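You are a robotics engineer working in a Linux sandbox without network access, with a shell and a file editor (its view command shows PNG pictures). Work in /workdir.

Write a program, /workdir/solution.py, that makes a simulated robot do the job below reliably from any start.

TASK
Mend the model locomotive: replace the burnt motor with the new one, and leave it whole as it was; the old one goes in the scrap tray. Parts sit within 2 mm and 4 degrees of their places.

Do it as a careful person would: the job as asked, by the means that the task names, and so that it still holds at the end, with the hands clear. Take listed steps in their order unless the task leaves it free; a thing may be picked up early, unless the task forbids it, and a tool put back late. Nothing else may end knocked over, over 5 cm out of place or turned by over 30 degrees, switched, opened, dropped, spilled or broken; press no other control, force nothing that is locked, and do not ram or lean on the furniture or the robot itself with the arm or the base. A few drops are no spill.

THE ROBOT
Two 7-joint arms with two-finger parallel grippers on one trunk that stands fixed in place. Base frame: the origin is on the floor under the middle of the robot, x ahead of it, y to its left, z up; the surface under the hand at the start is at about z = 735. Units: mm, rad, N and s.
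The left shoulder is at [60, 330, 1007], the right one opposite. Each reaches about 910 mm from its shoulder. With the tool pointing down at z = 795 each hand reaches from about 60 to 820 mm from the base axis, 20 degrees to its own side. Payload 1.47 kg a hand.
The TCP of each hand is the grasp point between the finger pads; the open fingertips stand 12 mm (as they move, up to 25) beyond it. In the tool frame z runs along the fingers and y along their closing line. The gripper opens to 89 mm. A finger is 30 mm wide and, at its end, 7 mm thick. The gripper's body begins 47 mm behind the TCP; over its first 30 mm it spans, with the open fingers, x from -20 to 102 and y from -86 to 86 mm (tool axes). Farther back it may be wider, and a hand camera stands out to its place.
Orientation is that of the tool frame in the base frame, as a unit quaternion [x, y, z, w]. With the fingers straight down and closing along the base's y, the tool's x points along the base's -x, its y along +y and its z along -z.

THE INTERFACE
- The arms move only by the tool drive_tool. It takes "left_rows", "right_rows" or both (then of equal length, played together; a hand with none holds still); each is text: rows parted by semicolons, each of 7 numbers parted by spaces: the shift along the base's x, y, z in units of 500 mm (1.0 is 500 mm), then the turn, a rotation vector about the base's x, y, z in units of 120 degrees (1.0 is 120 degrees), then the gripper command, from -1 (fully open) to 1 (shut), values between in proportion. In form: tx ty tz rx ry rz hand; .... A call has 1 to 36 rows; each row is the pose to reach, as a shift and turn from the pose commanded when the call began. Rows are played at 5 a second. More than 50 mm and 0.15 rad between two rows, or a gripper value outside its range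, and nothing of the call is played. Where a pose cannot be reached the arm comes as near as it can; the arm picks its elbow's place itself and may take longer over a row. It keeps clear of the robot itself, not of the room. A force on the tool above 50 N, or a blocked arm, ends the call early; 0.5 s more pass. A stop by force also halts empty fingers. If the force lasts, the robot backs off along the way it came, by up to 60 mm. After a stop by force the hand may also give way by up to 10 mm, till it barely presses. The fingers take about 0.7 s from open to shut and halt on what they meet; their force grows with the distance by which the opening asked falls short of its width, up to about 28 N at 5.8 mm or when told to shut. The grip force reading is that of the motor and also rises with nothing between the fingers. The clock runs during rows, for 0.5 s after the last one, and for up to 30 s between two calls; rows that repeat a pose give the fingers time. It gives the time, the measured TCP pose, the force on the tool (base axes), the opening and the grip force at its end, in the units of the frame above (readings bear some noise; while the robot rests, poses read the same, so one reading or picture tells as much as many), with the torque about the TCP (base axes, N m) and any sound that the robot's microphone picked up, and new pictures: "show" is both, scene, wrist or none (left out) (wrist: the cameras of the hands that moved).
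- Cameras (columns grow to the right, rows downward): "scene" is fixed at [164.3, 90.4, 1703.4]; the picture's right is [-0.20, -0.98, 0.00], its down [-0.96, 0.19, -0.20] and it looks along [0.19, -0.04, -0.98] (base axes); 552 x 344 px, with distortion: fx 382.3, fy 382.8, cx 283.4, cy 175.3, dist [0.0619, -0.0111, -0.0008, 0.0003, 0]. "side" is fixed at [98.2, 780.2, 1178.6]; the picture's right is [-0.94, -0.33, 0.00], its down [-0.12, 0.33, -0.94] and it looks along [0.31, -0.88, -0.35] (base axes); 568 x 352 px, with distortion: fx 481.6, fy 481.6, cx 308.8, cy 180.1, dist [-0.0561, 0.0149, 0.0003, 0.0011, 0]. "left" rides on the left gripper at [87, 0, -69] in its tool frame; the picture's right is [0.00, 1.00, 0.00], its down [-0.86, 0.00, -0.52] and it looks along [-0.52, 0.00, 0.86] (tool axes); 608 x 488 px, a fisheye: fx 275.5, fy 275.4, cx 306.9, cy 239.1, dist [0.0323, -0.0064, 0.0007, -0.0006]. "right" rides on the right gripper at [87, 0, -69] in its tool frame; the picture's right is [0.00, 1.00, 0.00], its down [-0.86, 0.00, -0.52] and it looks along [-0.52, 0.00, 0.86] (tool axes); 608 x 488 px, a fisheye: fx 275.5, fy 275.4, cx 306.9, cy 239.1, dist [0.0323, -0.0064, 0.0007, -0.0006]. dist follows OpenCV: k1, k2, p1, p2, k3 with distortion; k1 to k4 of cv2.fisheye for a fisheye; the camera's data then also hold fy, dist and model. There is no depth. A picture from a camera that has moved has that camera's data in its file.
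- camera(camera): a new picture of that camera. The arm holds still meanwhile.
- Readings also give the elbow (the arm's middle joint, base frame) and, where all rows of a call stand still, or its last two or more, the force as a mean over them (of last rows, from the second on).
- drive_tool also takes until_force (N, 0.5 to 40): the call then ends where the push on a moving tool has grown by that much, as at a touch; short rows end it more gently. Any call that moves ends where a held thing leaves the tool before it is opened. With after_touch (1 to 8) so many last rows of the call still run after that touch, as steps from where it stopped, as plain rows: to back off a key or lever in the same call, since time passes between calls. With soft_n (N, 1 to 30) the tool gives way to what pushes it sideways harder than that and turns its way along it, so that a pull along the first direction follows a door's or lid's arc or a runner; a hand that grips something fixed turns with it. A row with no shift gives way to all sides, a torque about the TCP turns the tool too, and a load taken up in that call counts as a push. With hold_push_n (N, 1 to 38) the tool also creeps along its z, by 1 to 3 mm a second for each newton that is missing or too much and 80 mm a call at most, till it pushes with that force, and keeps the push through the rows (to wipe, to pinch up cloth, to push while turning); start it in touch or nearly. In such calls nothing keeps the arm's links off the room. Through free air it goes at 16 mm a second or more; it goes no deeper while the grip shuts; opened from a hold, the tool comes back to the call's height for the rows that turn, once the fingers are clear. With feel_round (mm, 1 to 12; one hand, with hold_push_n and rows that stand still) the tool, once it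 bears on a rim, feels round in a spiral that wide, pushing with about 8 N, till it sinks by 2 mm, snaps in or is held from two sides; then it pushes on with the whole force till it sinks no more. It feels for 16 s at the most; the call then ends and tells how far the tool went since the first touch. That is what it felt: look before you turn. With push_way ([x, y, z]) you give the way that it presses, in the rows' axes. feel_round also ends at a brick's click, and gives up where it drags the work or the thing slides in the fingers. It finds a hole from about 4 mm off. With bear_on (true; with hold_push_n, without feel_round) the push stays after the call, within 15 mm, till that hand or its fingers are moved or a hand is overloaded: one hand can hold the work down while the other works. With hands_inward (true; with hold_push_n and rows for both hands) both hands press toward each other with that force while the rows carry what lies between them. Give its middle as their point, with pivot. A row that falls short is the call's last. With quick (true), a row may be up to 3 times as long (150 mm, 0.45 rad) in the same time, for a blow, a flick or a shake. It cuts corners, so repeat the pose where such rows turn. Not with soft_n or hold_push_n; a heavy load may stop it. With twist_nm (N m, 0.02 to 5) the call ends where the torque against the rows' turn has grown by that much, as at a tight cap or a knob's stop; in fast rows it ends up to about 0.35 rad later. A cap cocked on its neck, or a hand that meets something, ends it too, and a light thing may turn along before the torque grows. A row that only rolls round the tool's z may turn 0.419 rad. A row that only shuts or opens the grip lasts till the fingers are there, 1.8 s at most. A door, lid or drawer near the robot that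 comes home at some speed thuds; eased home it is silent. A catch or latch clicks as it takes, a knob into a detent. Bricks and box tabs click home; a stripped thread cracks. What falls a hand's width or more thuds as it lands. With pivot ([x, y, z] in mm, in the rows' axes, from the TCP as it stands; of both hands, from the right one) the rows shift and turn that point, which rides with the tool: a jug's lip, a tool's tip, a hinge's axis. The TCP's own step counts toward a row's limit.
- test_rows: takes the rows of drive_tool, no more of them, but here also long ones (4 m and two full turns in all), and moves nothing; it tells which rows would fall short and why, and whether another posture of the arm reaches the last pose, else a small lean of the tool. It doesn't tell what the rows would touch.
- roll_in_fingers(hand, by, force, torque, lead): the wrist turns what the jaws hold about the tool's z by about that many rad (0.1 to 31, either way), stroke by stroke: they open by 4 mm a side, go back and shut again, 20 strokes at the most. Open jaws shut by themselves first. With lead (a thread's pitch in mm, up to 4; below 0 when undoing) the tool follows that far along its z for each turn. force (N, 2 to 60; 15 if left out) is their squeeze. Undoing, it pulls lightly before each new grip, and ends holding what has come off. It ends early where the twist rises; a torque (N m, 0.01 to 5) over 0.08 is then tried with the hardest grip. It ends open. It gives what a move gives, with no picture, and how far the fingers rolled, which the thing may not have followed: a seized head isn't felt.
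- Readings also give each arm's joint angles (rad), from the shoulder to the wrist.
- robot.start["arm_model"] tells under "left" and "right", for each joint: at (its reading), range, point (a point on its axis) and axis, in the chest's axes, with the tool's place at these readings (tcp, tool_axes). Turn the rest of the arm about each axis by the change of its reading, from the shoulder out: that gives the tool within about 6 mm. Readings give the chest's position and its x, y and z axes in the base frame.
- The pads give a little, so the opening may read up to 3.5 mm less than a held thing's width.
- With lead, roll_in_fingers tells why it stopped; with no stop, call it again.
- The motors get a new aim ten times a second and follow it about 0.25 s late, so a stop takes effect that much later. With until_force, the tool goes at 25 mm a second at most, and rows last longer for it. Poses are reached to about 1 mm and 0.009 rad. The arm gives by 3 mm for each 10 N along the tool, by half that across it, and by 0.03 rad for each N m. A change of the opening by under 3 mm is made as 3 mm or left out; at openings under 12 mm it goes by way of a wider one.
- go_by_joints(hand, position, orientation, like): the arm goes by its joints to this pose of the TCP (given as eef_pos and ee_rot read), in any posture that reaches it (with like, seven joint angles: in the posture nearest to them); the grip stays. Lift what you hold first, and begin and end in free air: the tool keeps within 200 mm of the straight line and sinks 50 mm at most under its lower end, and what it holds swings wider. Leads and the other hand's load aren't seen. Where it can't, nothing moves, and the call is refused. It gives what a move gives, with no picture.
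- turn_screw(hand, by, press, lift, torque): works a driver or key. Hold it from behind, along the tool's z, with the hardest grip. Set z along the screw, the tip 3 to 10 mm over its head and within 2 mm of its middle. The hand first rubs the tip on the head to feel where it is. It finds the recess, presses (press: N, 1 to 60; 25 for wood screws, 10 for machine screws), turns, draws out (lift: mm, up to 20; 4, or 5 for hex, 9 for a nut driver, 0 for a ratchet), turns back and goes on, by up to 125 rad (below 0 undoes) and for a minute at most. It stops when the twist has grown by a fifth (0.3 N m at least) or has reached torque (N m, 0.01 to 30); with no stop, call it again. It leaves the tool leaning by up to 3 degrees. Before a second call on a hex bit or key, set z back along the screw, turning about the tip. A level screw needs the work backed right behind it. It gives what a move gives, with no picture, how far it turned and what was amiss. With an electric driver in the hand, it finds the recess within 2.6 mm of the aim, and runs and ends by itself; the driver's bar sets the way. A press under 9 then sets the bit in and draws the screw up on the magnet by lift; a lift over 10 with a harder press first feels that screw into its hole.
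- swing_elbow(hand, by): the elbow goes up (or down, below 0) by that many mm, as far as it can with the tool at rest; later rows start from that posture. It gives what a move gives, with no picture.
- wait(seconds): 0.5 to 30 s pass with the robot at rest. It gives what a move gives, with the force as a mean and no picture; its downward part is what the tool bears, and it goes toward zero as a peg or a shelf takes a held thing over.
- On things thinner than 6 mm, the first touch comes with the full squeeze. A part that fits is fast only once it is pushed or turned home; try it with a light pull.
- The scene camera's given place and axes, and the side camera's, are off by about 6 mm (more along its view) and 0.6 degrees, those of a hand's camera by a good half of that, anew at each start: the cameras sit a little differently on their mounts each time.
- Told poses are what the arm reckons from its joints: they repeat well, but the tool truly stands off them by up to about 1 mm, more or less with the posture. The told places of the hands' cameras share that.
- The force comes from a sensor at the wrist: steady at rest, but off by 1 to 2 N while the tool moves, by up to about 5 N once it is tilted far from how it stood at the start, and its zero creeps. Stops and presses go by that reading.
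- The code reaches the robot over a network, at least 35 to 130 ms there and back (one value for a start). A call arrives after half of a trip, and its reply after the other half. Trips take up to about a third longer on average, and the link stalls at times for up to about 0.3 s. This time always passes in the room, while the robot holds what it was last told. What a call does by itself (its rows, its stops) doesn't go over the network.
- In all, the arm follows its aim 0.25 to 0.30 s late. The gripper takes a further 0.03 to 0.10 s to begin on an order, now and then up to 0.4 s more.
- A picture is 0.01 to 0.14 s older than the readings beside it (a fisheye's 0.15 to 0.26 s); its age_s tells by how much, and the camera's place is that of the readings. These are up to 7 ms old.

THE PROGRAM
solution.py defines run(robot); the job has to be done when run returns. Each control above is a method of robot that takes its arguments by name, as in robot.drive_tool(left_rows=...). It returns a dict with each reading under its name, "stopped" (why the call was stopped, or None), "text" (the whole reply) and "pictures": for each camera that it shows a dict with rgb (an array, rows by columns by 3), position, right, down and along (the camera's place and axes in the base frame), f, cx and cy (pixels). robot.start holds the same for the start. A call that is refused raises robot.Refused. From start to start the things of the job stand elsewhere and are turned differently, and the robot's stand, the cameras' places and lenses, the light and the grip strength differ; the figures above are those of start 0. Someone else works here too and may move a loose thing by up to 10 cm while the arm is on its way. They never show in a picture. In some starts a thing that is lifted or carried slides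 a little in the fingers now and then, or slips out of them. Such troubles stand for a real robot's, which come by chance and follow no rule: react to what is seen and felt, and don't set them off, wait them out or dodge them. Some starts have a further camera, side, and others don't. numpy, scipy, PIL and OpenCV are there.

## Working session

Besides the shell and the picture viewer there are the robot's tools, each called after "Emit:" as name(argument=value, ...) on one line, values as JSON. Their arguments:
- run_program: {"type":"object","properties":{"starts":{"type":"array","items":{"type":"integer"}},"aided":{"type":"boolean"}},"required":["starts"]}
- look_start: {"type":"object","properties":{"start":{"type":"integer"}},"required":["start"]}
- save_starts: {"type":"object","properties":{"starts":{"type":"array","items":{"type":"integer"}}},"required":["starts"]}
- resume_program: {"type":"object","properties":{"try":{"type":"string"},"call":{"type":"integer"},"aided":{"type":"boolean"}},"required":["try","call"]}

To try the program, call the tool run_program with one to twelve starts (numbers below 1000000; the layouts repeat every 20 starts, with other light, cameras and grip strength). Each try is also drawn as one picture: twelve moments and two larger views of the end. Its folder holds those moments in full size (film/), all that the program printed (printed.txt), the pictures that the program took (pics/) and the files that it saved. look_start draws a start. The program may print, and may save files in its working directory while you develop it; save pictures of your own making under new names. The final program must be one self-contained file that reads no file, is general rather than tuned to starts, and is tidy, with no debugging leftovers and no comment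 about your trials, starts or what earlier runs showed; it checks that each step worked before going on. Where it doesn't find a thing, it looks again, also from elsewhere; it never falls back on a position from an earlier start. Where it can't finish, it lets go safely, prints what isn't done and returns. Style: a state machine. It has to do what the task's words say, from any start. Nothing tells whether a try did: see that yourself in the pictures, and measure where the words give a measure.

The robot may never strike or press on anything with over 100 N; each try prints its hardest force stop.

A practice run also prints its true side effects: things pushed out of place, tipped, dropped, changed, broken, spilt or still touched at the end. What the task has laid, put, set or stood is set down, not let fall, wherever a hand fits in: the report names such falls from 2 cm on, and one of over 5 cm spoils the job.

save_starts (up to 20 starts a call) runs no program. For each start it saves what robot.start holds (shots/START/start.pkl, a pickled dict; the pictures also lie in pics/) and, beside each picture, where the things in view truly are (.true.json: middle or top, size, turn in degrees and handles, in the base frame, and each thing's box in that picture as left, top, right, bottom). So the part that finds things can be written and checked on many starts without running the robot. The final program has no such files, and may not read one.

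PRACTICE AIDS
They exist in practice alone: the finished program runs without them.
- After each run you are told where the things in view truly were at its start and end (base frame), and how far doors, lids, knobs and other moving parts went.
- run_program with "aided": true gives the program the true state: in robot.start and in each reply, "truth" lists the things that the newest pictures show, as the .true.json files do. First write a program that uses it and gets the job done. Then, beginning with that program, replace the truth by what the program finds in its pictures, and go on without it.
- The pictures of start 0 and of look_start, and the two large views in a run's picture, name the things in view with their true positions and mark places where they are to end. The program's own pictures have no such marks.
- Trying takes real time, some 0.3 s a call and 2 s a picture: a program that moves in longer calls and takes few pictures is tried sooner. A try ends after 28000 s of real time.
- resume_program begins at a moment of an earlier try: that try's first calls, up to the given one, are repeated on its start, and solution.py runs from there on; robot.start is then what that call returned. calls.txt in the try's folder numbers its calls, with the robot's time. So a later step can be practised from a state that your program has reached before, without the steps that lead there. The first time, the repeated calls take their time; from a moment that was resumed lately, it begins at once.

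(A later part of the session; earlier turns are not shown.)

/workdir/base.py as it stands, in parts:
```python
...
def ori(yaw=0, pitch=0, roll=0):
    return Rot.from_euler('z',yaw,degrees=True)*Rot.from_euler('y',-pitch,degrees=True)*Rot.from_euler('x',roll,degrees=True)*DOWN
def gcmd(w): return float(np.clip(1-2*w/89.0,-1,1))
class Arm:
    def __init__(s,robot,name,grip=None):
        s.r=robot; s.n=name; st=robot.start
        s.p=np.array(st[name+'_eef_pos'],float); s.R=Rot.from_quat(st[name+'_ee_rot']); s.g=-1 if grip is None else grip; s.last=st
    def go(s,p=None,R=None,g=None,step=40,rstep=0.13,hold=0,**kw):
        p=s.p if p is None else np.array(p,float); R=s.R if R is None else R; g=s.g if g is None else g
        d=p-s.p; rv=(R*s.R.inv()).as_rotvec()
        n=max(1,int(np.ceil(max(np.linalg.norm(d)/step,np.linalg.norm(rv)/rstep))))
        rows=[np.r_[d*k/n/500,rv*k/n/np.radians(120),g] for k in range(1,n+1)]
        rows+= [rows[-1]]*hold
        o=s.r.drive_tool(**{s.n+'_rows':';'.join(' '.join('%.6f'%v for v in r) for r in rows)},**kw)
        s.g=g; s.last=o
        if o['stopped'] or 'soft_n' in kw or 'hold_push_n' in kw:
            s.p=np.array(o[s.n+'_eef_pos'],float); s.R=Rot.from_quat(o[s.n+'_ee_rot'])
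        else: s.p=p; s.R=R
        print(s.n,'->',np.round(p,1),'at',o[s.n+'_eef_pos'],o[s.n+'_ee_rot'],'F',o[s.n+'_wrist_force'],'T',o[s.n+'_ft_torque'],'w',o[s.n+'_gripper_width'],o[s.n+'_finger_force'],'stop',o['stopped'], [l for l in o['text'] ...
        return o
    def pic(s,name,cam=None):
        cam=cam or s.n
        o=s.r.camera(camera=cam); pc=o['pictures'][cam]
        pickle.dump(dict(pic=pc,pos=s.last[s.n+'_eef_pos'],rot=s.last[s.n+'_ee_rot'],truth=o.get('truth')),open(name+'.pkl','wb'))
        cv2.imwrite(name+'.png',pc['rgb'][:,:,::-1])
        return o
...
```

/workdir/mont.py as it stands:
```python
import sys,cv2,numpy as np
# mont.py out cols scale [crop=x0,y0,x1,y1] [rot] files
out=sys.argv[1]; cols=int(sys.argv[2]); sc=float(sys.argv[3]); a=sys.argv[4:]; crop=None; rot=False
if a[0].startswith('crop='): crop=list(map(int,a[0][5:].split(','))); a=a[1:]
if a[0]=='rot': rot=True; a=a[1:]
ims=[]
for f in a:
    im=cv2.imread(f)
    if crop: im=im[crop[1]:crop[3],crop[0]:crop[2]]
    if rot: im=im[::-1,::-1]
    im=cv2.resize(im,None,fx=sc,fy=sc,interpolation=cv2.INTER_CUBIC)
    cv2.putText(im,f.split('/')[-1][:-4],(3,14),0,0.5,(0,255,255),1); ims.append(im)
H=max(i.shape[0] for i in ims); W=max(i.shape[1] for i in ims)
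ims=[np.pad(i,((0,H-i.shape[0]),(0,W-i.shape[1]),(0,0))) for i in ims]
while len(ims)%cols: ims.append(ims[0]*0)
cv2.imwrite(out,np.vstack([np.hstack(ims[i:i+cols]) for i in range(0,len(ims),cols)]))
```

```bash
cd /workdir; R=$(ls -d runs/* | tail -1); grep -v "^\[{" $R/printed.txt | cut -c1-220 | grep -v -e ^chest -e gripper_w -e finger_f -e ee_rot -e ft_tor | head -70; python3 mont.py m.png 2 1.0 $R/{l1,l2,a1,a2}.png; 
```

```text
[ 0.         -0.74314483 -0.66913061]
left -> [450.  184.7 850.4] at [449.5, 184.4, 850.3] [0.002, 0.913, -0.408, -0.001] F [0.0, 0.1, -0.1] T [-0.05, -0.01, -0.02] w 0.0 22.9 stop None []
right -> [ 420. -105.  950.] at [419.7, -105.2, 949.7] [0.925, 0.381, -0.002, 0.0] F [0.0, 0.0, 0.1] T [-0.01, -0.01, 0.0] w 88.8 0.1 stop None []
right -> [450.  75. 850.] at [450.0, 74.9, 849.8] [-0.707, 0.707, 0.001, 0.0] F [0.2, 0.1, -0.6] T [0.0, 0.03, 0.0] w 54.9 0.0 stop None []
right -> [450.  75. 800.] at [450.6, 74.6, 799.9] [-0.707, 0.707, 0.002, 0.001] F [-0.3, 0.2, 0.3] T [-0.02, -0.04, 0.0] w 54.9 0.1 stop None []
left -> [450.  124.7 800.4] at [449.7, 124.7, 800.3] [0.0, 0.913, -0.408, 0.0] F [0.2, 0.2, -0.2] T [-0.09, 0.02, -0.05] w 0.0 22.4 stop None []
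clock: 14.7
left_eef_pos: [449.7, 124.7, 800.3]
left_wrist_force: [0.2, 0.2, -0.2]
left_joint angles: [1.916, -1.08, -1.897, 2.508, -0.51, 0.342, -2.81]
left_elbow: [197.0, 564.2, 1130.1]
right_eef_pos: [450.6, 74.5, 800.2]
right_wrist_force: [0.1, 0.0, 0.0]
right_joint angles: [0.911, 0.518, -0.122, 1.847, 0.091, 0.78, 2.311]
right_elbow: [181.9, -183.0, 1236.3]
left joints allow a turn about the tool's z of: [0.698, -6.283]
right -> [450.  75. 800.] at [450.2, 74.7, 800.4] [0.708, -0.707, -0.002, -0.001] F [-0.2, 0.0, 0.0] T [-0.01, -0.05, 0.0] w 30.3 27.7 stop None []
left -> [450.  124.7 780.4] at [450.3, 125.2, 788.9] [0.0, 0.913, -0.408, 0.0] F [0.2, 0.4, 0.8] T [-0.06, 0.03, -0.06] w 0.0 22.7 stop stopped in row 6 (left hand): the force on the tool changed by as much as was asked;
left -> [450.3 125.2 788.9] at [450.3, 125.2, 788.8] [0.001, 0.912, -0.41, 0.0] F [-1.8, 2.2, 10.0] T [-0.14, 0.15, -0.05] w 0.0 22.6 stop None []
clock: 20.0
left_eef_pos: [450.3, 125.2, 788.8]
left_wrist_force: [-1.8, 2.2, 10.0]
left_mean force: [-1.5, 2.32, 9.53]
left_joint angles: [1.927, -1.129, -1.936, 2.491, -0.6, 0.342, -2.77]
left_elbow: [200.8, 568.9, 1114.8]
right_eef_pos: [450.2, 74.7, 800.3]
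right_wrist_force: [0.2, 0.2, 0.0]
right_mean force: [0.28, 0.19, -0.05]
right_joint angles: [0.913, 0.518, -0.122, 1.847, 0.091, 0.778, 2.313]
right_elbow: [182.1, -182.8, 1236.0]
left joints allow a turn about the tool's z of: [0.698, -6.283]
right -> [450.   75.  801.5] at [450.2, 74.7, 800.3] [-0.707, 0.707, 0.002, 0.002] F [0.7, 0.7, -2.4] T [0.0, -0.06, -0.01] w 30.3 27.8 stop None []
     L [450.3, 125.2, 788.8] [-1.9, 2.2, 9.9] [('locomotive shell', [450.0, 15.0, 790.0], 0), ('locomotive chassis', [450.0, 15.0, 770.0], 0)]
right -> [450.  75. 803.] at [450.1, 74.4, 800.3] [-0.707, 0.707, 0.002, 0.002] F [1.1, 0.7, -7.7] T [0.07, -0.1, -0.05] w 30.3 28.1 stop None []
     L [450.3, 125.0, 788.8] [-1.4, 1.8, 9.8] [('locomotive shell', [450.0, 15.0, 790.0], 0), ('locomotive chassis', [450.0, 15.0, 770.0], 0)]
right -> [450.   75.  804.5] at [450.0, 74.4, 800.5] [-0.707, 0.707, 0.001, 0.001] F [1.2, 0.4, -10.9] T [-0.03, -0.11, -0.05] w 30.3 27.8 stop None []
     L [450.2, 124.6, 789.0] [-1.4, 1.0, 9.7] [('locomotive shell', [450.0, 14.0, 791.0], 0), ('locomotive chassis', [450.0, 14.0, 770.0], 0)]
right -> [450.  75. 806.] at [450.1, 74.4, 801.0] [0.707, -0.707, 0.001, 0.001] F [1.7, -0.4, -14.5] T [-0.17, -0.13, -0.05] w 30.3 28.5 stop None []
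     L [450.3, 124.5, 789.3] [-1.4, 1.1, 10.6] [('locomotive shell', [450.0, 14.0, 791.0], 0), ('locomotive chassis', [450.0, 14.0, 771.0], 0)]
right -> [450.   75.  807.5] at [449.8, 74.3, 801.7] [-0.707, 0.708, -0.001, -0.001] F [2.1, -0.3, -16.0] T [-0.15, -0.15, -0.06] w 30.3 28.4 stop None []
     L [450.2, 124.3, 789.7] [-2.1, 0.8, 11.8] [('locomotive shell', [450.0, 14.0, 792.0], 0), ('locomotive chassis', [450.0, 14.0, 772.0], 1)]
right -> [450.  75. 809.] at [452.2, 75.9, 813.2] [0.708, -0.706, -0.002, -0.006] F [0.1, -3.1, -1.5] T [0.05, -0.02, 0.05] w 30.3 28.0 stop None ['heard: pop']
     L [450.2, 125.8, 788.3] [-1.4, 3.5, 8.3] [('locomotive shell', [452.0, 16.0, 803.0], 1), ('locomotive chassis', [451.0, 16.0, 774.0], 3)]
right -> [450.   75.  810.5] at [449.0, 74.1, 809.8] [0.708, -0.706, -0.002, -0.001] F [-0.1, -0.4, -0.2] T [0.1, -0.03, -0.01] w 30.3 27.6 stop None []
     L [450.4, 124.7, 789.2] [-0.2, 1.0, 8.9] [('locomotive shell', [449.0, 14.0, 800.0], 0), ('locomotive chassis', [451.0, 14.0, 770.0], 0)]
right -> [450.  75. 812.] at [449.9, 75.3, 812.9] [0.707, -0.707, -0.003, -0.001] F [-0.1, 0.3, -0.5] T [-0.02, -0.02, 0.0] w 30.3 28.0 stop None []
     L [450.4, 124.7, 789.2] [-0.3, 0.9, 8.8] [('locomotive shell', [450.0, 15.0, 803.0], 0), ('locomotive chassis', [451.0, 14.0, 770.0], 0)]
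right -> [450.   75.  813.5] at [450.8, 75.2, 814.0] [0.707, -0.707, -0.003, -0.001] F [-0.1, 0.2, -0.3] T [0.0, -0.03, -0.01] w 30.3 27.7 stop None []
     L [450.4, 124.7, 789.2] [-0.4, 0.9, 9.0] [('locomotive shell', [451.0, 15.0, 804.0], 0), ('locomotive chassis', [451.0, 14.0, 770.0], 0)]
right -> [450.  75. 815.] at [450.5, 75.0, 815.8] [0.707, -0.707, -0.003, -0.001] F [-0.1, 0.3, -0.3] T [-0.02, -0.02, -0.01] w 30.3 28.2 stop None []
     L [450.4, 124.7, 789.2] [-0.2, 1.1, 9.0] [('locomotive shell', [450.0, 15.0, 806.0], 0), ('locomotive chassis', [451.0, 14.0, 770.0], 0)]
right -> [450.   75.  816.5] at [450.5, 74.9, 816.8] [0.707, -0.707, -0.003, -0.001] F [-0.1, 0.0, -0.7] T [0.03, -0.03, -0.01] w 30.3 28.3 stop None []
     L [450.4, 124.7, 789.2] [-0.6, 1.0, 8.7] [('locomotive shell', [450.0, 15.0, 807.0], 0), ('locomotive chassis', [451.0, 14.0, 770.0], 0)]
right -> [450.  75. 818.] at [450.4, 75.3, 818.7] [0.707, -0.707, -0.003, -0.001] F [-0.1, 0.3, -0.2] T [-0.02, -0.02, 0.0] w 30.3 27.8 stop None []
     L [450.4, 124.7, 789.2] [-0.4, 1.2, 9.1] [('locomotive shell', [450.0, 15.0, 809.0], 0), ('locomotive chassis', [451.0, 14.0, 770.0], 0)]
right -> [450.   75.  819.5] at [450.2, 75.3, 819.7] [0.708, -0.706, -0.003, -0.001] F [-0.1, 0.3, -0.5] T [-0.03, -0.02, 0.0] w 30.3 27.8 stop None []
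     L [450.4, 124.7, 789.2] [-0.3, 1.3, 9.1] [('locomotive shell', [450.0, 15.0, 810.0], 0), ('locomotive chassis', [451.0, 14.0, 770.0], 0)]
right -> [450.  75. 821.] at [450.0, 75.2, 821.5] [0.707, -0.707, -0.003, -0.001] F [0.0, 0.0, -0.3] T [0.03, 0.0, 0.0] w 30.3 28.1 stop None []
     L [450.4, 124.7, 789.2] [-0.3, 1.0, 8.9] [('locomotive shell', [450.0, 15.0, 811.0], 0), ('locomotive chassis', [451.0, 14.0, 770.0], 0)]
right -> [450.   75.  822.5] at [449.9, 75.2, 822.5] [0.708, -0.706, -0.003, -0.001] F [-0.2, 0.4, -0.6] T [-0.03, -0.03, -0.01] w 30.3 28.1 stop None []
     L [450.4, 124.7, 789.2] [-0.3, 0.9, 8.8] [('locomotive shell', [450.0, 15.0, 812.0], 0), ('locomotive chassis', [451.0, 14.0, 770.0], 0)]
right -> [450.  75. 824.] at [450.0, 75.1, 824.3] [0.707, -0.707, -0.003, -0.001] F [-0.2, 0.2, -0.4] T [-0.01, -0.02, 0.0] w 30.3 28.4 stop None []
     L [450.4, 124.7, 789.2] [-0.5, 0.9, 8.8] [('locomotive shell', [450.0, 15.0, 814.0], 0), ('locomotive chassis', [451.0, 14.0, 770.0], 0)]
```

View /workdir/m.png

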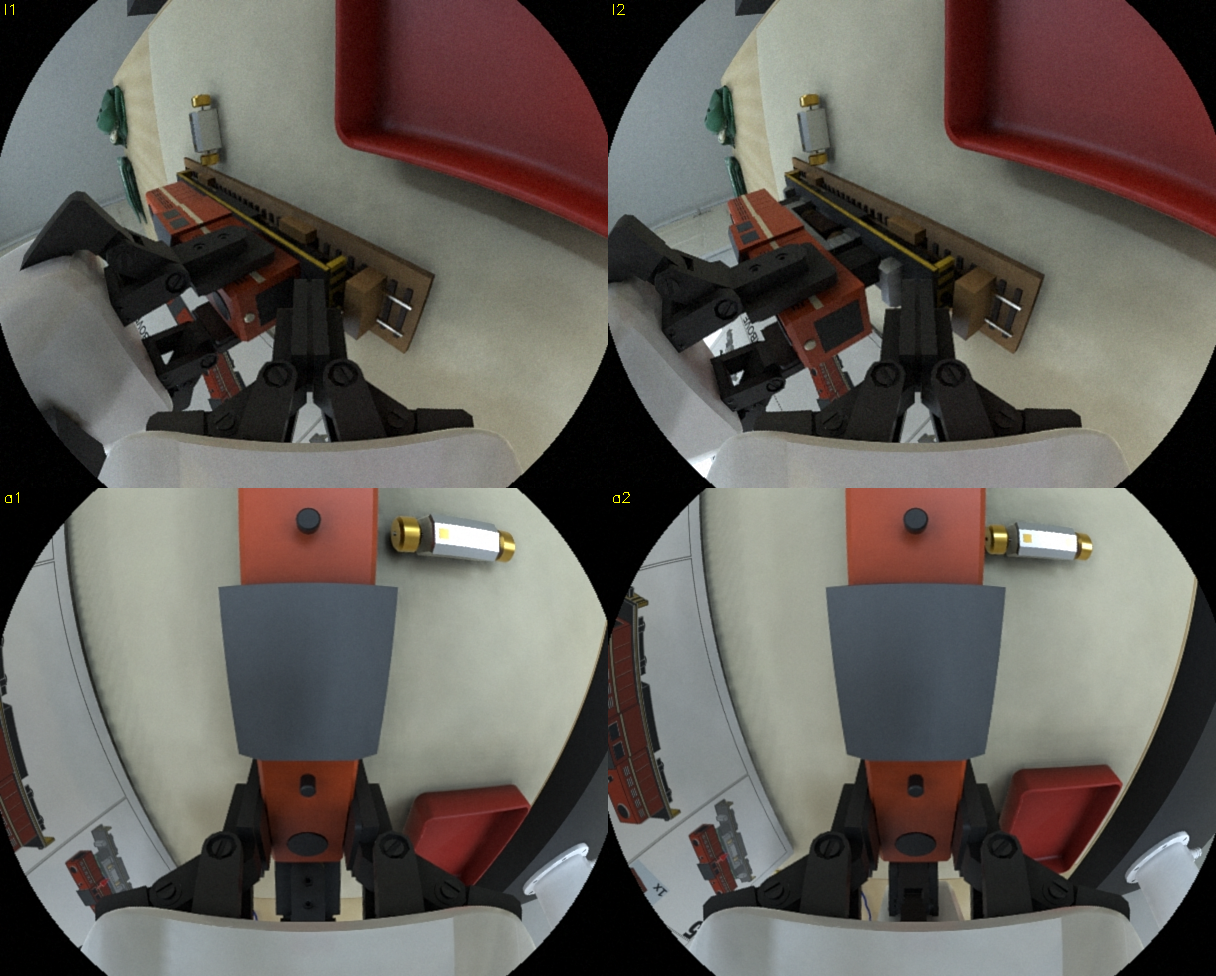

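```bash
cd /workdir; python3 - <<'E'
s=open('base.py').read()
a=s.index("        print(s.n,'->'"); b=s.index("        return o\n    def pic")
s=s[:a]+"        if s.v: print(s.n[0],o[s.n+'_eef_pos'],'F',o[s.n+'_wrist_force'],'T',o[s.n+'_ft_torque'],'w',o[s.n+'_gripper_width'],o[s.n+'_finger_force'],'STOP' if o['stopped'] else '', *[l for l in o['text'].split('\\n') if 'heard' in l or 'reach' in l])\n"+s[b:]
s=s.replace("class Arm:","class Arm:\n    v=True")
s+='''
def T(o,*names):
    print('  ',[(t['name'],t['centre'],t['size'],t['yaw'],t['tilt'],t['foot_top_z']) for t in o.get('truth',[]) if 'centre' in t and 'size' in t and any(n in t['name'] for n in names)])
'''
open('base.py','w').write(s)
E
cat > e4.py <<'E'
def run(robot):
    c=np.array([450,15,770.])
    L=Arm(robot,'left',1); A=Arm(robot,'right',1); A.v=L.v=False
    L.go(L.p+[0,10,15]); L.go(L.p+[0,120,80])
    A.go([450,75,860]); A.pic('hold_shell')
    A.go([520,75,860]); A.v=True
    A.go([520,75,790]);A.go([520,75,765],until_force=3,step=3); A.v=False
    A.go(g=gcmd(50),hold=2); A.go([520,75,860]); o=A.pic('shell_down'); print([t['name'] for t in o['truth']])
    A.go([450,15+90,850],g=-1); o=A.pic('i1'); T(o,'loco','motor','weight','board')
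    A.go([450,15+30,840],g=-1); o=A.pic('i2')
    A.go([450,15,900],ori(-135)); A.go([450,15,860],ori(0)); 
    A.go([500,15,850],ori(0));A.pic('i3')
    A.go([440,15,830],ori(0));A.pic('i4')
    A.go([440,15,830],ori(0,-20));A.pic('i5')
    A.go([420,15,810],ori(0,20));A.pic('i6')
E
cat base.py e4.py > solution.py
```

```text
(no output)
```

Emit:
resume_program(try="006_start0", call=27, aided=true)

```text
start 0: the program ran to its end; ended at 68 s after 24 calls; force stops 0; side effects: none; picture: runs/007_start0/film.png
truly, at the start (base frame, mm): new motor middle [389.0, -29.0, 754.0], turned -175.0 degrees; locomotive shell middle [450.0, 15.0, 790.0], turned -90.0 degrees; scrap tray top [335.0, 180.0, 748.0], turned -90.0 degrees; scrap tray middle [335.0, 180.0, 756.0], turned -90.0 degrees; locomotive chassis middle [450.0, 15.0, 770.0], turned -90.0 degrees; blue lead middle [540.0, 421.0, 737.0]; locomotive leaflet middle [667.0, 15.0, 877.0], turned -90.0 degrees; cream project board middle [510.0, 15.0, 749.0], turned -90.0 degrees; yellow lead middle [625.0, 421.0, 737.0]; blue plug middle [520.0, 574.0, 741.0], turned 180.0 degrees; blue plug middle [560.0, 574.0, 741.0], turned -180.0 degrees; yellow plug middle [605.0, 574.0, 741.0], turned -180.0 degrees; yellow plug middle [645.0, 574.0, 741.0], turned 180.0 degrees
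truly, at the end (base frame, mm): new motor middle [389.0, -29.0, 754.0], turned -175.0 degrees; bridge weight middle [451.0, 14.0, 780.0], turned -90.0 degrees; decoder board middle [451.0, 14.0, 792.0], turned -90.0 degrees; locomotive shell middle [521.0, 15.0, 765.0], turned -90.0 degrees; burnt motor middle [451.0, 14.0, 775.0], turned -90.0 degrees; scrap tray top [335.0, 180.0, 748.0], turned -90.0 degrees; locomotive chassis middle [451.0, 14.0, 770.0], turned -90.0 degrees; cream project board middle [510.0, 15.0, 749.0], turned -90.0 degrees; scrap tray middle [335.0, 180.0, 756.0], turned -90.0 degrees; blue lead middle [540.0, 421.0, 737.0]; locomotive leaflet middle [667.0, 15.0, 877.0], turned -90.0 degrees; yellow lead middle [625.0, 421.0, 737.0]; blue plug middle [520.0, 574.0, 741.0], turned 180.0 degrees; blue plug middle [560.0, 574.0, 741.0], turned -180.0 degrees; yellow plug middle [605.0, 574.0, 741.0], turned -180.0 degrees; yellow plug middle [645.0, 574.0, 741.0], turned 180.0 degrees
r [520.8, 74.5, 790.1] F [0.1, 0.1, -0.4] T [0.01, 0.01, 0.0] w 30.3 27.9 
r [520.8, 75.0, 775.4] F [0.2, 0.1, 0.2] T [0.04, -0.01, -0.01] w 30.3 27.8 STOP
['new motor', 'bridge weight', 'decoder board', 'locomotive shell', 'burnt motor', 'scrap tray', 'locomotive chassis', 'cream project board', 'locomotive leaflet', 'scrap tray', 'blue lead', 'yellow lead', 'blue plug', 'blue plug', 'yellow plug', 'yellow plug']
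   [('new motor', [389.0, -29.0, 754.0], [54.0, 16.0, 20.0], -175.0, 0, [744.0, 764.0]), ('bridge weight', [451.0, 14.0, 780.0], [82.0, 21.0, 23.0], -90.0, 0, [769.0, 792.0]), ('decoder board', [451.0, 14.0, 792.0], [132.0, 20.0, 18.0], -90.0, 0, [783.0, 801.0]), ('locomotive shell', [521.0, 15.0, 765.0], [165.0, 37.0, 43.0], -90.0, 0, [744.0, 787.0]), ('locomotive chassis', [451.0, 14.0, 770.0], [210.0, 37.0, 36.0], -90.0, 0, [752.0, 788.0]), ('cream project board', [510.0, 15.0, 749.0], [530.0, 520.0, 29.0], -90.0, 0, [735.0, 764.0]), ('locomotive leaflet', [667.0, 15.0, 877.0], [420.0, 193.0, 265.0], -90.0, 0, [744.0, 1009.0])]
```

```bash
cd /workdir; R=$(ls -d runs/* | tail -1); echo $R; python3 mont.py m.png 2 1.5 rot $R/{i1,i3,i4,i6}.png; 
```

```text
runs/007_start0
```

View /workdir/m.png

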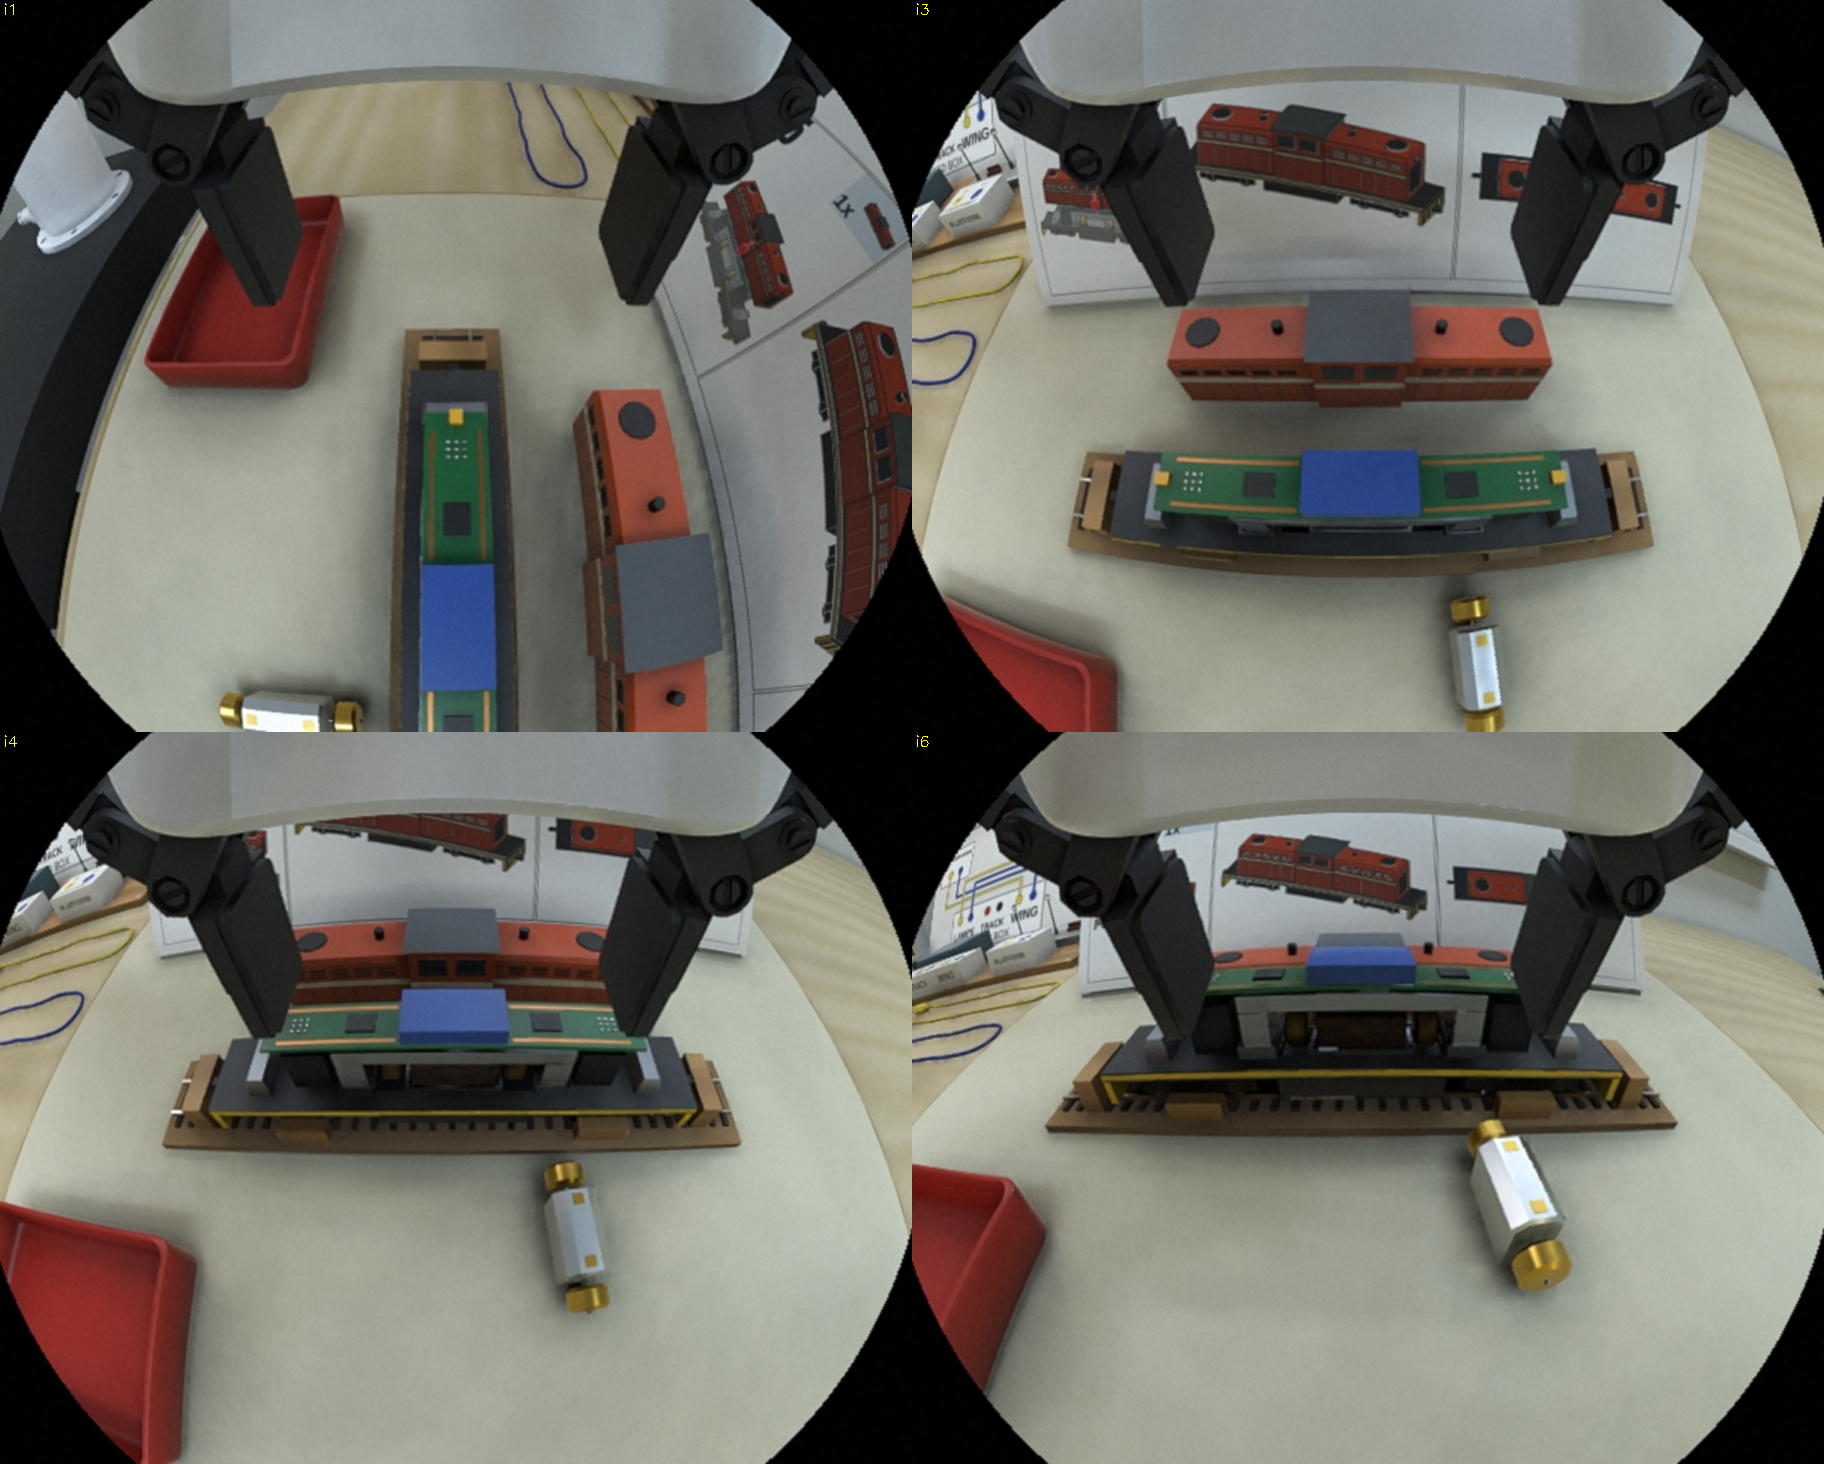

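```bash
cd /workdir; cat > e5.py <<'E'
def run(robot):
    c=np.array([450.7,14.3,770.])
    A=Arm(robot,'right',-1); A.v=False
    A.go([430,15,860],ori(0)); A.go([430,15,880],ori(-135));Y=ori(-270)
    A.go([c[0],c[1],860],Y,g=gcmd(40)); A.pic('b0')
    A.go([c[0],c[1],818.5],Y,until_force=5); A.v=True
    A.go(g=1,hold=2); A.pic('b1')
    for k in range(4):
        o=A.go(A.p+[0,0,1.5],hold=2,show='wrist'); T(o,'decoder','chassis')
E
cat base.py e5.py > solution.py; tail -3 runs/007_start0/calls.txt
```

```text
49 66.2 s camera
50 68.1 s drive_tool
51 68.1 s camera
```

Emit:
resume_program(try="007_start0", call=50, aided=true)

```text
start 0: the program ran to its end; ended at 87 s after 11 calls; force stops 0; side effects: loco decoder is still touched; picture: runs/008_start0/film.png
truly, at the start (base frame, mm): new motor middle [389.0, -29.0, 754.0], turned -175.0 degrees; locomotive shell middle [450.0, 15.0, 790.0], turned -90.0 degrees; scrap tray top [335.0, 180.0, 748.0], turned -90.0 degrees; scrap tray middle [335.0, 180.0, 756.0], turned -90.0 degrees; locomotive chassis middle [450.0, 15.0, 770.0], turned -90.0 degrees; blue lead middle [540.0, 421.0, 737.0]; locomotive leaflet middle [667.0, 15.0, 877.0], turned -90.0 degrees; cream project board middle [510.0, 15.0, 749.0], turned -90.0 degrees; yellow lead middle [625.0, 421.0, 737.0]; blue plug middle [520.0, 574.0, 741.0], turned 180.0 degrees; blue plug middle [560.0, 574.0, 741.0], turned -180.0 degrees; yellow plug middle [605.0, 574.0, 741.0], turned -180.0 degrees; yellow plug middle [645.0, 574.0, 741.0], turned 180.0 degrees
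truly, at the end (base frame, mm): new motor middle [389.0, -29.0, 754.0], turned -175.0 degrees; bridge weight middle [450.0, 15.0, 785.0], turned -90.0 degrees; decoder board middle [450.0, 15.0, 797.0], turned -90.0 degrees; locomotive shell middle [521.0, 15.0, 765.0], turned -90.0 degrees; burnt motor middle [450.0, 15.0, 780.0], turned -90.0 degrees; scrap tray top [335.0, 180.0, 748.0], turned -90.0 degrees; locomotive chassis middle [450.0, 15.0, 775.0], turned -90.0 degrees; cream project board middle [510.0, 15.0, 749.0], turned -90.0 degrees; scrap tray middle [335.0, 180.0, 756.0], turned -90.0 degrees; locomotive leaflet middle [667.0, 15.0, 877.0], turned -90.0 degrees; blue lead middle [540.0, 421.0, 737.0]; yellow lead middle [625.0, 421.0, 737.0]; yellow plug middle [645.0, 574.0, 741.0], turned 180.0 degrees
r [450.5, 15.0, 818.2] F [0.4, 0.1, 0.9] T [-0.06, -0.02, -0.01] w 18.9 27.9 
r [450.3, 14.9, 818.2] F [0.2, 0.4, -2.3] T [-0.01, -0.03, 0.0] w 18.9 27.9 
   [('decoder board', [450.0, 14.0, 792.0], [132.0, 20.0, 18.0], -90.0, 0, [783.0, 801.0]), ('locomotive chassis', [450.0, 14.0, 770.0], [210.0, 37.0, 36.0], -90.0, 0, [752.0, 788.0])]
r [450.4, 14.8, 819.9] F [0.0, 0.3, -4.2] T [-0.05, -0.01, 0.0] w 18.9 27.8 
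   [('decoder board', [450.0, 14.0, 794.0], [132.0, 20.0, 18.0], -90.0, 0, [785.0, 803.0]), ('locomotive chassis', [450.0, 14.0, 772.0], [210.0, 37.0, 36.0], -90.0, 0, [754.0, 790.0])]
r [450.3, 14.7, 821.3] F [-0.3, 0.2, -4.1] T [-0.01, -0.05, 0.0] w 18.9 27.6 
   [('decoder board', [450.0, 14.0, 795.0], [132.0, 20.0, 18.0], -90.0, 0, [786.0, 804.0]), ('locomotive chassis', [450.0, 14.0, 773.0], [210.0, 37.0, 36.0], -90.0, 0, [755.0, 791.0])]
r [450.4, 15.4, 823.0] F [-0.2, 0.2, -4.2] T [-0.02, -0.04, -0.01] w 18.9 27.9 
   [('decoder board', [450.0, 15.0, 797.0], [132.0, 20.0, 18.0], -90.0, 0, [788.0, 806.0]), ('locomotive chassis', [450.0, 15.0, 775.0], [210.0, 37.0, 36.0], -90.0, 0, [757.0, 793.0])]
```

```bash
cd /workdir; cat > e5.py <<'E'
def pull(A,n=14):
    A.v=False; log=[]
    for k in range(n):
        o=A.go(A.p+[0,0,1.0],hold=1); h=[l for l in o['text'].split('\n') if 'heard' in l]
        log.append((o['right_wrist_force'][2],o['right_ft_torque'][0],o['left_wrist_force'][2],*h))
        if h or (k>2 and o['right_wrist_force'][2]>-3): break
    print(log)
    o=A.go(A.p+[0,0,8],show='wrist'); T(o,'decoder','chassis','weight','burnt'); print(o['right_wrist_force'],o['right_gripper_width'])
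def put(A,x,y,z0,w,name):
    A.go([A.p[0],A.p[1],850]); A.pic('h_'+name); A.go([x,y,850]); A.go([x,y,z0+8]); o=A.go([x,y,z0-8],until_force=3,step=3); print('down',o['right_eef_pos'])
    A.go(g=gcmd(w),hold=2); A.go([x,y,850]); A.pic('d_'+name)
def run(robot):
    c=np.array([450.7,14.3,770.])
    A=Arm(robot,'right',-1); L=Arm(robot,'left',1); A.v=L.v=False
    A.go([430,15,860],ori(0)); A.go([430,15,880],ori(-135));Y=ori(-270)
    A.go([c[0],c[1]+58,850],Y,g=gcmd(34))
    RL=ori(0,0,-48); zl=RL.apply([0,0,1]); tip=np.array([c[0],c[1]+91.5,774])
    L.go(tip-24.5*zl+[0,0,10],RL); L.go(tip-24.5*zl+[0,0,-10],until_force=3,step=3);L.go(hold=4,hold_push_n=16,push_way=[0,0,-1])
    A.go([c[0],c[1]+58,814.7],Y,until_force=5)
    o=A.go(g=1,hold=2); A.pic('b1'); L.pic('b1l'); print(o['right_gripper_width'])
    pull(A); L.pic('b2l')
    put(A,300,-60,775,34,'dec')
    A.go([c[0],c[1],850],g=gcmd(36)); A.pic('w0')
    A.go([c[0],c[1]+10,803],until_force=5); o=A.go(g=1,hold=2); A.pic('w1'); print(o['right_gripper_width'])
    pull(A); L.pic('w2l')
    put(A,400,-160,778,36,'wei')
    A.go([c[0],c[1],850],g=gcmd(32)); A.pic('m0')
    A.go([c[0],c[1],799],until_force=5); o=A.go(g=1,hold=2); A.pic('m1'); print(o['right_gripper_width'])
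    pull(A); L.pic('m2l')
E
cat base.py e5.py > solution.py
```

```text
(no output)
```

Emit:
resume_program(try="007_start0", call=50, aided=true)

```text
start 0: the program ran to its end; ended at 134 s after 52 calls; force stops 0; side effects: loco burnt is still touched; picture: runs/009_start0/film.png
truly, at the start (base frame, mm): new motor middle [389.0, -29.0, 754.0], turned -175.0 degrees; locomotive shell middle [450.0, 15.0, 790.0], turned -90.0 degrees; scrap tray top [335.0, 180.0, 748.0], turned -90.0 degrees; scrap tray middle [335.0, 180.0, 756.0], turned -90.0 degrees; locomotive chassis middle [450.0, 15.0, 770.0], turned -90.0 degrees; blue lead middle [540.0, 421.0, 737.0]; locomotive leaflet middle [667.0, 15.0, 877.0], turned -90.0 degrees; cream project board middle [510.0, 15.0, 749.0], turned -90.0 degrees; yellow lead middle [625.0, 421.0, 737.0]; blue plug middle [520.0, 574.0, 741.0], turned 180.0 degrees; blue plug middle [560.0, 574.0, 741.0], turned -180.0 degrees; yellow plug middle [605.0, 574.0, 741.0], turned -180.0 degrees; yellow plug middle [645.0, 574.0, 741.0], turned 180.0 degrees
truly, at the end (base frame, mm): new motor middle [389.0, -29.0, 754.0], turned -175.0 degrees; bridge weight middle [401.0, -169.0, 755.0], turned -90.0 degrees; decoder board middle [301.0, -117.0, 753.0], turned -90.0 degrees; locomotive shell middle [521.0, 15.0, 765.0], turned -90.0 degrees; burnt motor middle [450.0, 15.0, 787.0], turned -90.0 degrees; scrap tray top [335.0, 180.0, 748.0], turned -90.0 degrees; locomotive chassis middle [450.0, 14.0, 780.0], turned -90.0 degrees; cream project board middle [510.0, 15.0, 749.0], turned -90.0 degrees; scrap tray middle [335.0, 180.0, 756.0], turned -90.0 degrees; locomotive leaflet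 middle [667.0, 15.0, 877.0], turned -90.0 degrees; blue lead middle [540.0, 421.0, 737.0]; yellow lead middle [625.0, 421.0, 737.0]
20.1
[(-0.5, 0.04, 16.1), (-0.4, -0.05, 15.9, 'heard: pop')]
   [('bridge weight', [451.0, 14.0, 780.0], [82.0, 21.0, 23.0], -90.0, 0, [769.0, 792.0]), ('decoder board', [451.0, 15.0, 801.0], [132.0, 20.0, 18.0], -90.0, 0, [792.0, 810.0]), ('burnt motor', [451.0, 14.0, 775.0], [54.0, 16.0, 20.0], -90.0, 0, [765.0, 785.0]), ('locomotive chassis', [451.0, 14.0, 770.0], [210.0, 37.0, 36.0], -90.0, 0, [752.0, 788.0])]
[-0.2, 0.2, -0.2] 20.1
down [300.3, -58.7, 775.6]
20.7
[(-1.2, -0.04, 0.5), (-1.0, -0.01, 0.3), (-1.0, -0.01, 0.2), (-1.3, -0.04, 0.4)]
   [('bridge weight', [450.0, 14.0, 792.0], [82.0, 21.0, 23.0], -90.0, 1, [780.0, 803.0]), ('decoder board', [301.0, -117.0, 753.0], [132.0, 20.0, 18.0], -90.0, 0, [744.0, 762.0]), ('burnt motor', [451.0, 14.0, 775.0], [54.0, 16.0, 20.0], -90.0, 0, [765.0, 785.0]), ('locomotive chassis', [451.0, 14.0, 770.0], [210.0, 37.0, 36.0], -90.0, 0, [752.0, 788.0])]
[0.0, 0.1, -1.4] 20.7
down [401.0, -160.0, 778.4]
15.9
[(-1.2, -0.09, 0.6), (-1.0, -0.1, 0.6), (-4.0, -0.13, 0.9), (-2.2, 0.02, -0.2)]
   [('bridge weight', [401.0, -169.0, 755.0], [82.0, 21.0, 23.0], -90.0, 0, [744.0, 767.0]), ('decoder board', [301.0, -117.0, 753.0], [132.0, 20.0, 18.0], -90.0, 0, [744.0, 762.0]), ('burnt motor', [449.0, 14.0, 787.0], [54.0, 16.0, 20.0], -90.0, 0, [777.0, 797.0]), ('locomotive chassis', [449.0, 14.0, 779.0], [210.0, 37.0, 36.0], -90.0, 6, [750.0, 809.0])]
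[-0.3, 0.0, -3.0] 15.9
```

```bash
cd /workdir; R=$(ls -d runs/* | tail -1); echo $R; python3 mont.py m.png 4 0.8 rot $R/{b1,b2l,d_dec,w0,w1,w2l,m0,m1}.png; 
```

```text
runs/009_start0
```

View /workdir/m.png

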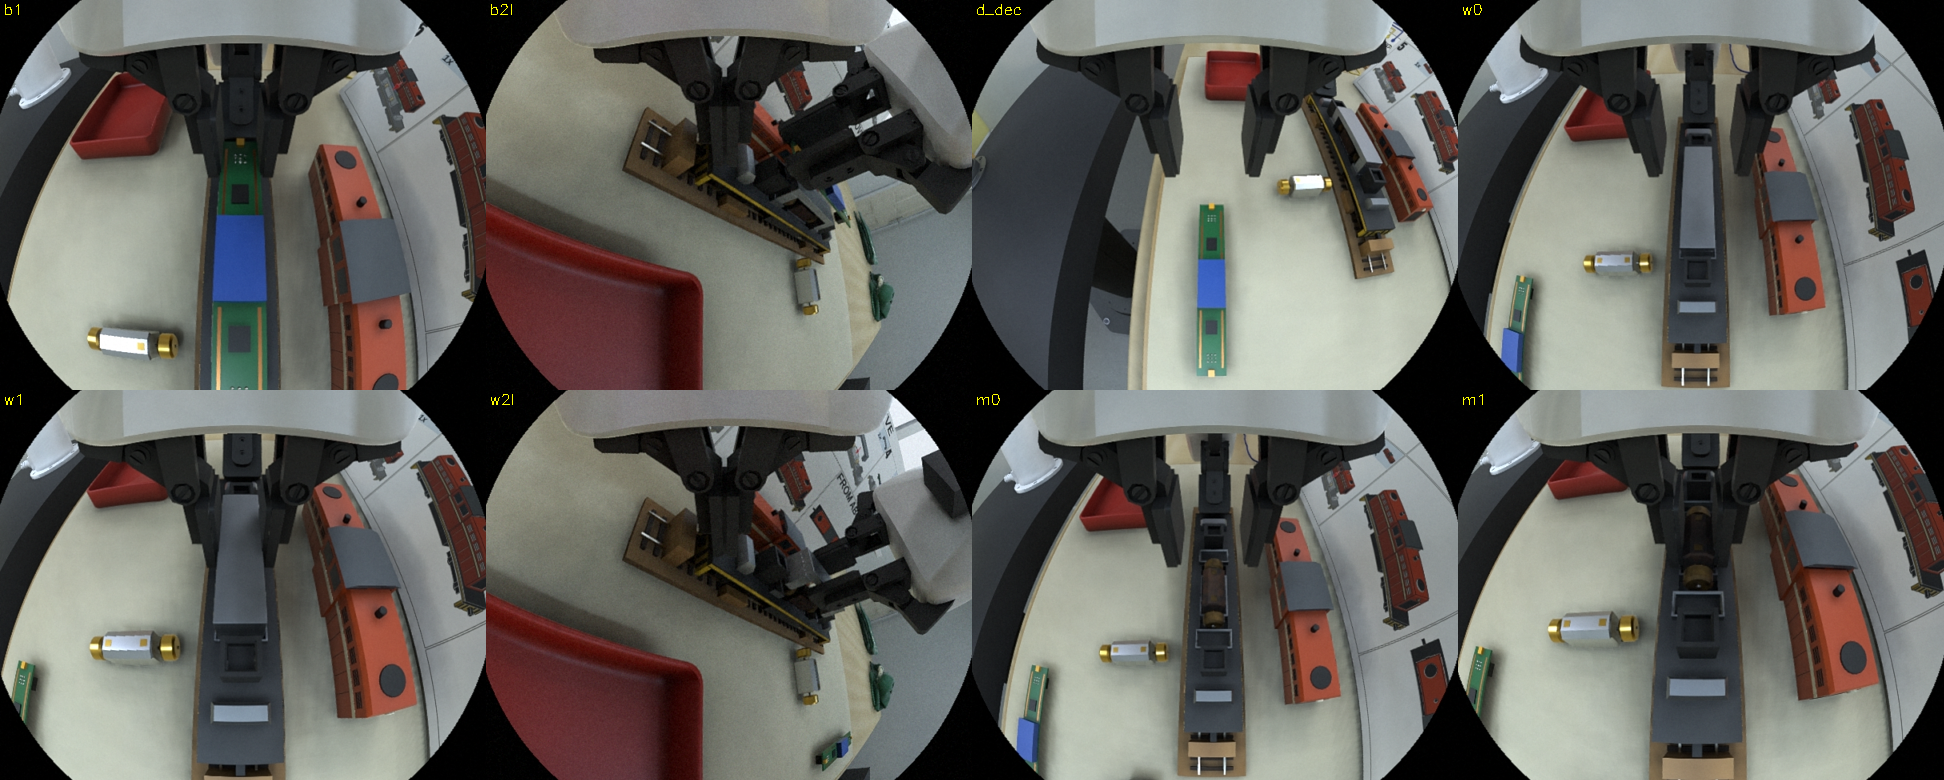

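```bash
cd /workdir; grep -n camera runs/009_start0/calls.txt | tail -4; cat > e6.py <<'E'
def pull(A,n=24):
    A.v=False; log=[]
    for k in range(n):
        o=A.go(A.p+[0,0,0.7],hold=1); h=[l for l in o['text'].split('\n') if 'heard' in l]
        log.append((o['right_wrist_force'][2],o['right_ft_torque'][0],o['left_wrist_force'][2],*h))
        if h: break
    print(log)
    o=A.go(A.p+[0,0,8],show='wrist'); T(o,'chassis','burnt'); print(o['right_wrist_force'],o['right_gripper_width'])
def run(robot):
    c=np.array([450.7,14.3,770.])
    A=Arm(robot,'right',gcmd(32)); L=Arm(robot,'left',1); A.v=L.v=False
    Y=ori(-270)
    RL=ori(0,0,-48); zl=RL.apply([0,0,1]); tip=np.array([c[0],c[1]+49,793])
    L.go(L.p+[0,0,30]); A.pic('m00')
    A.go([c[0],c[1],799],until_force=5); o=A.go(g=1,hold=2)
    L.go(tip-24.5*zl+[0,0,10],RL); L.v=True; L.go(tip-24.5*zl+[0,0,-10],until_force=3,step=3);L.go(hold=4,hold_push_n=25,push_way=[0,0,-1]); L.v=False
    L.pic('m1l')
    pull(A); L.pic('m2l')
    L.go(L.p+[0,10,20]); L.go(L.p+[0,200,120])
    A.go([c[0],c[1],850]); A.pic('h_burnt'); A.go([335,180,850]); A.go([335,180,790]); A.v=True;A.go([335,180,770],until_force=3,step=3); A.v=False
    A.go(g=gcmd(32),hold=2); A.go([335,180,850]); o=A.pic('d_burnt'); T(o,'burnt')
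    A.go([450,15+50,835],g=-1); o=A.pic('c1')
    A.go([450,15,880],ori(-135)); A.go([450,15,860],ori(0)); 
    A.go([510,15,820],ori(0));A.pic('c2')
    A.go([450,15,810],ori(0));A.pic('c3')
    A.go([420,15,850],ori(0,20));A.go([420,15,800],ori(0,20));A.pic('c4'); A.go([420,15,850],ori(0))
    A.go([290,-117,850],ori(0,20)); A.go([280,-117,775],ori(0,20)); A.pic('dec_side'); A.go([330,-117,800],ori(0,0)); A.pic('dec_top')
    A.go([380,-169,800],ori(0,20)); A.go([380,-169,775],ori(0,20)); A.pic('wei_side'); A.go([430,-169,800],ori(0,0)); A.pic('wei_top')
    A.go([389,-29,850],ori(-85)); A.go([389,-60,830],ori(-85)); A.pic('mot_top'); A.go([389,-10,790],ori(-85)); A.pic('mot_side')
E
cat base.py e6.py > solution.py
```

```text
91:91 120.8 s camera
93:93 123.3 s camera
96:96 128.4 s camera
102:102 134.2 s camera
```

Emit:
resume_program(try="009_start0", call=93, aided=true)

```text
start 0: the program ran to its end; ended at 200 s after 71 calls; force stops 0; side effects: none; picture: runs/010_start0/film.png
truly, at the start (base frame, mm): new motor middle [389.0, -29.0, 754.0], turned -175.0 degrees; locomotive shell middle [450.0, 15.0, 790.0], turned -90.0 degrees; scrap tray top [335.0, 180.0, 748.0], turned -90.0 degrees; scrap tray middle [335.0, 180.0, 756.0], turned -90.0 degrees; locomotive chassis middle [450.0, 15.0, 770.0], turned -90.0 degrees; blue lead middle [540.0, 421.0, 737.0]; locomotive leaflet middle [667.0, 15.0, 877.0], turned -90.0 degrees; cream project board middle [510.0, 15.0, 749.0], turned -90.0 degrees; yellow lead middle [625.0, 421.0, 737.0]; blue plug middle [520.0, 574.0, 741.0], turned 180.0 degrees; blue plug middle [560.0, 574.0, 741.0], turned -180.0 degrees; yellow plug middle [605.0, 574.0, 741.0], turned -180.0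 degrees; yellow plug middle [645.0, 574.0, 741.0], turned 180.0 degrees
truly, at the end (base frame, mm): new motor middle [389.0, -29.0, 754.0], turned -175.0 degrees; bridge weight middle [401.0, -170.0, 755.0], turned -90.0 degrees; decoder board middle [301.0, -118.0, 753.0], turned -90.0 degrees; locomotive shell middle [521.0, 15.0, 765.0], turned -90.0 degrees; burnt motor middle [335.0, 180.0, 758.0], turned -90.0 degrees; scrap tray top [335.0, 180.0, 748.0], turned -90.0 degrees; locomotive chassis middle [451.0, 16.0, 770.0], turned -90.0 degrees; cream project board middle [510.0, 15.0, 749.0], turned -90.0 degrees; scrap tray middle [335.0, 180.0, 756.0], turned -90.0 degrees; blue lead middle [540.0, 421.0, 737.0]; locomotive leaflet middle [667.0, 15.0, 877.0], turned -90.0 degrees; yellow lead middle [625.0, 421.0, 737.0]; blue plug middle [520.0, 574.0, 741.0], turned 180.0 degrees; yellow plug middle [645.0, 574.0, 741.0], turned 180.0 degrees
l [451.1, 81.9, 808.0] F [0.4, 0.6, 0.8] T [-0.09, 0.07, -0.08] w 0.0 22.8 STOP
l [451.0, 82.0, 806.5] F [-5.5, 6.7, 25.2] T [-0.27, 0.17, -0.09] w 0.0 22.5 
[(0.1, -0.04, 25.2), (0.0, -0.03, 25.1), (-1.9, -0.02, 25.3), (-3.9, 0.01, 25.0), (-3.9, 0.01, 25.1), (-5.6, 0.01, 25.0), (-6.3, -0.02, 24.9), (-6.2, -0.05, 25.1), (-7.2, 0.03, 25.0), (-7.0, 0.05, 25.1), (-10.9, 0.02, 25.1), (-0.6, -0.06, 24.7), (-0.3, -0.05, 24.9), (-0.5, -0.03, 24.9), (-0.5, -0.05, 24.6), (-0.4, -0.08, 24.7), (-0.6, -0.04, 24.7), (-0.6, -0.03, 24.8), (-0.6, -0.02, 24.4), (-0.5, -0.06, 24.6), (-0.6, -0.05, 24.6), (-0.8, -0.04, 24.6), (-0.7, -0.04, 24.5), (-0.7, -0.04, 24.5)]
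   [('burnt motor', [450.0, 14.0, 800.0], [54.0, 16.0, 20.0], -90.0, 0, [790.0, 810.0]), ('locomotive chassis', [451.0, 14.0, 770.0], [210.0, 37.0, 36.0], -90.0, 0, [752.0, 788.0])]
[0.3, 0.5, -0.3] 15.9
r [335.2, 180.5, 782.1] F [-0.1, 0.8, 0.6] T [-0.1, -0.04, 0.01] w 15.9 28.0 STOP
   [('burnt motor', [335.0, 180.0, 758.0], [54.0, 16.0, 20.0], -90.0, 0, [748.0, 768.0])]
```

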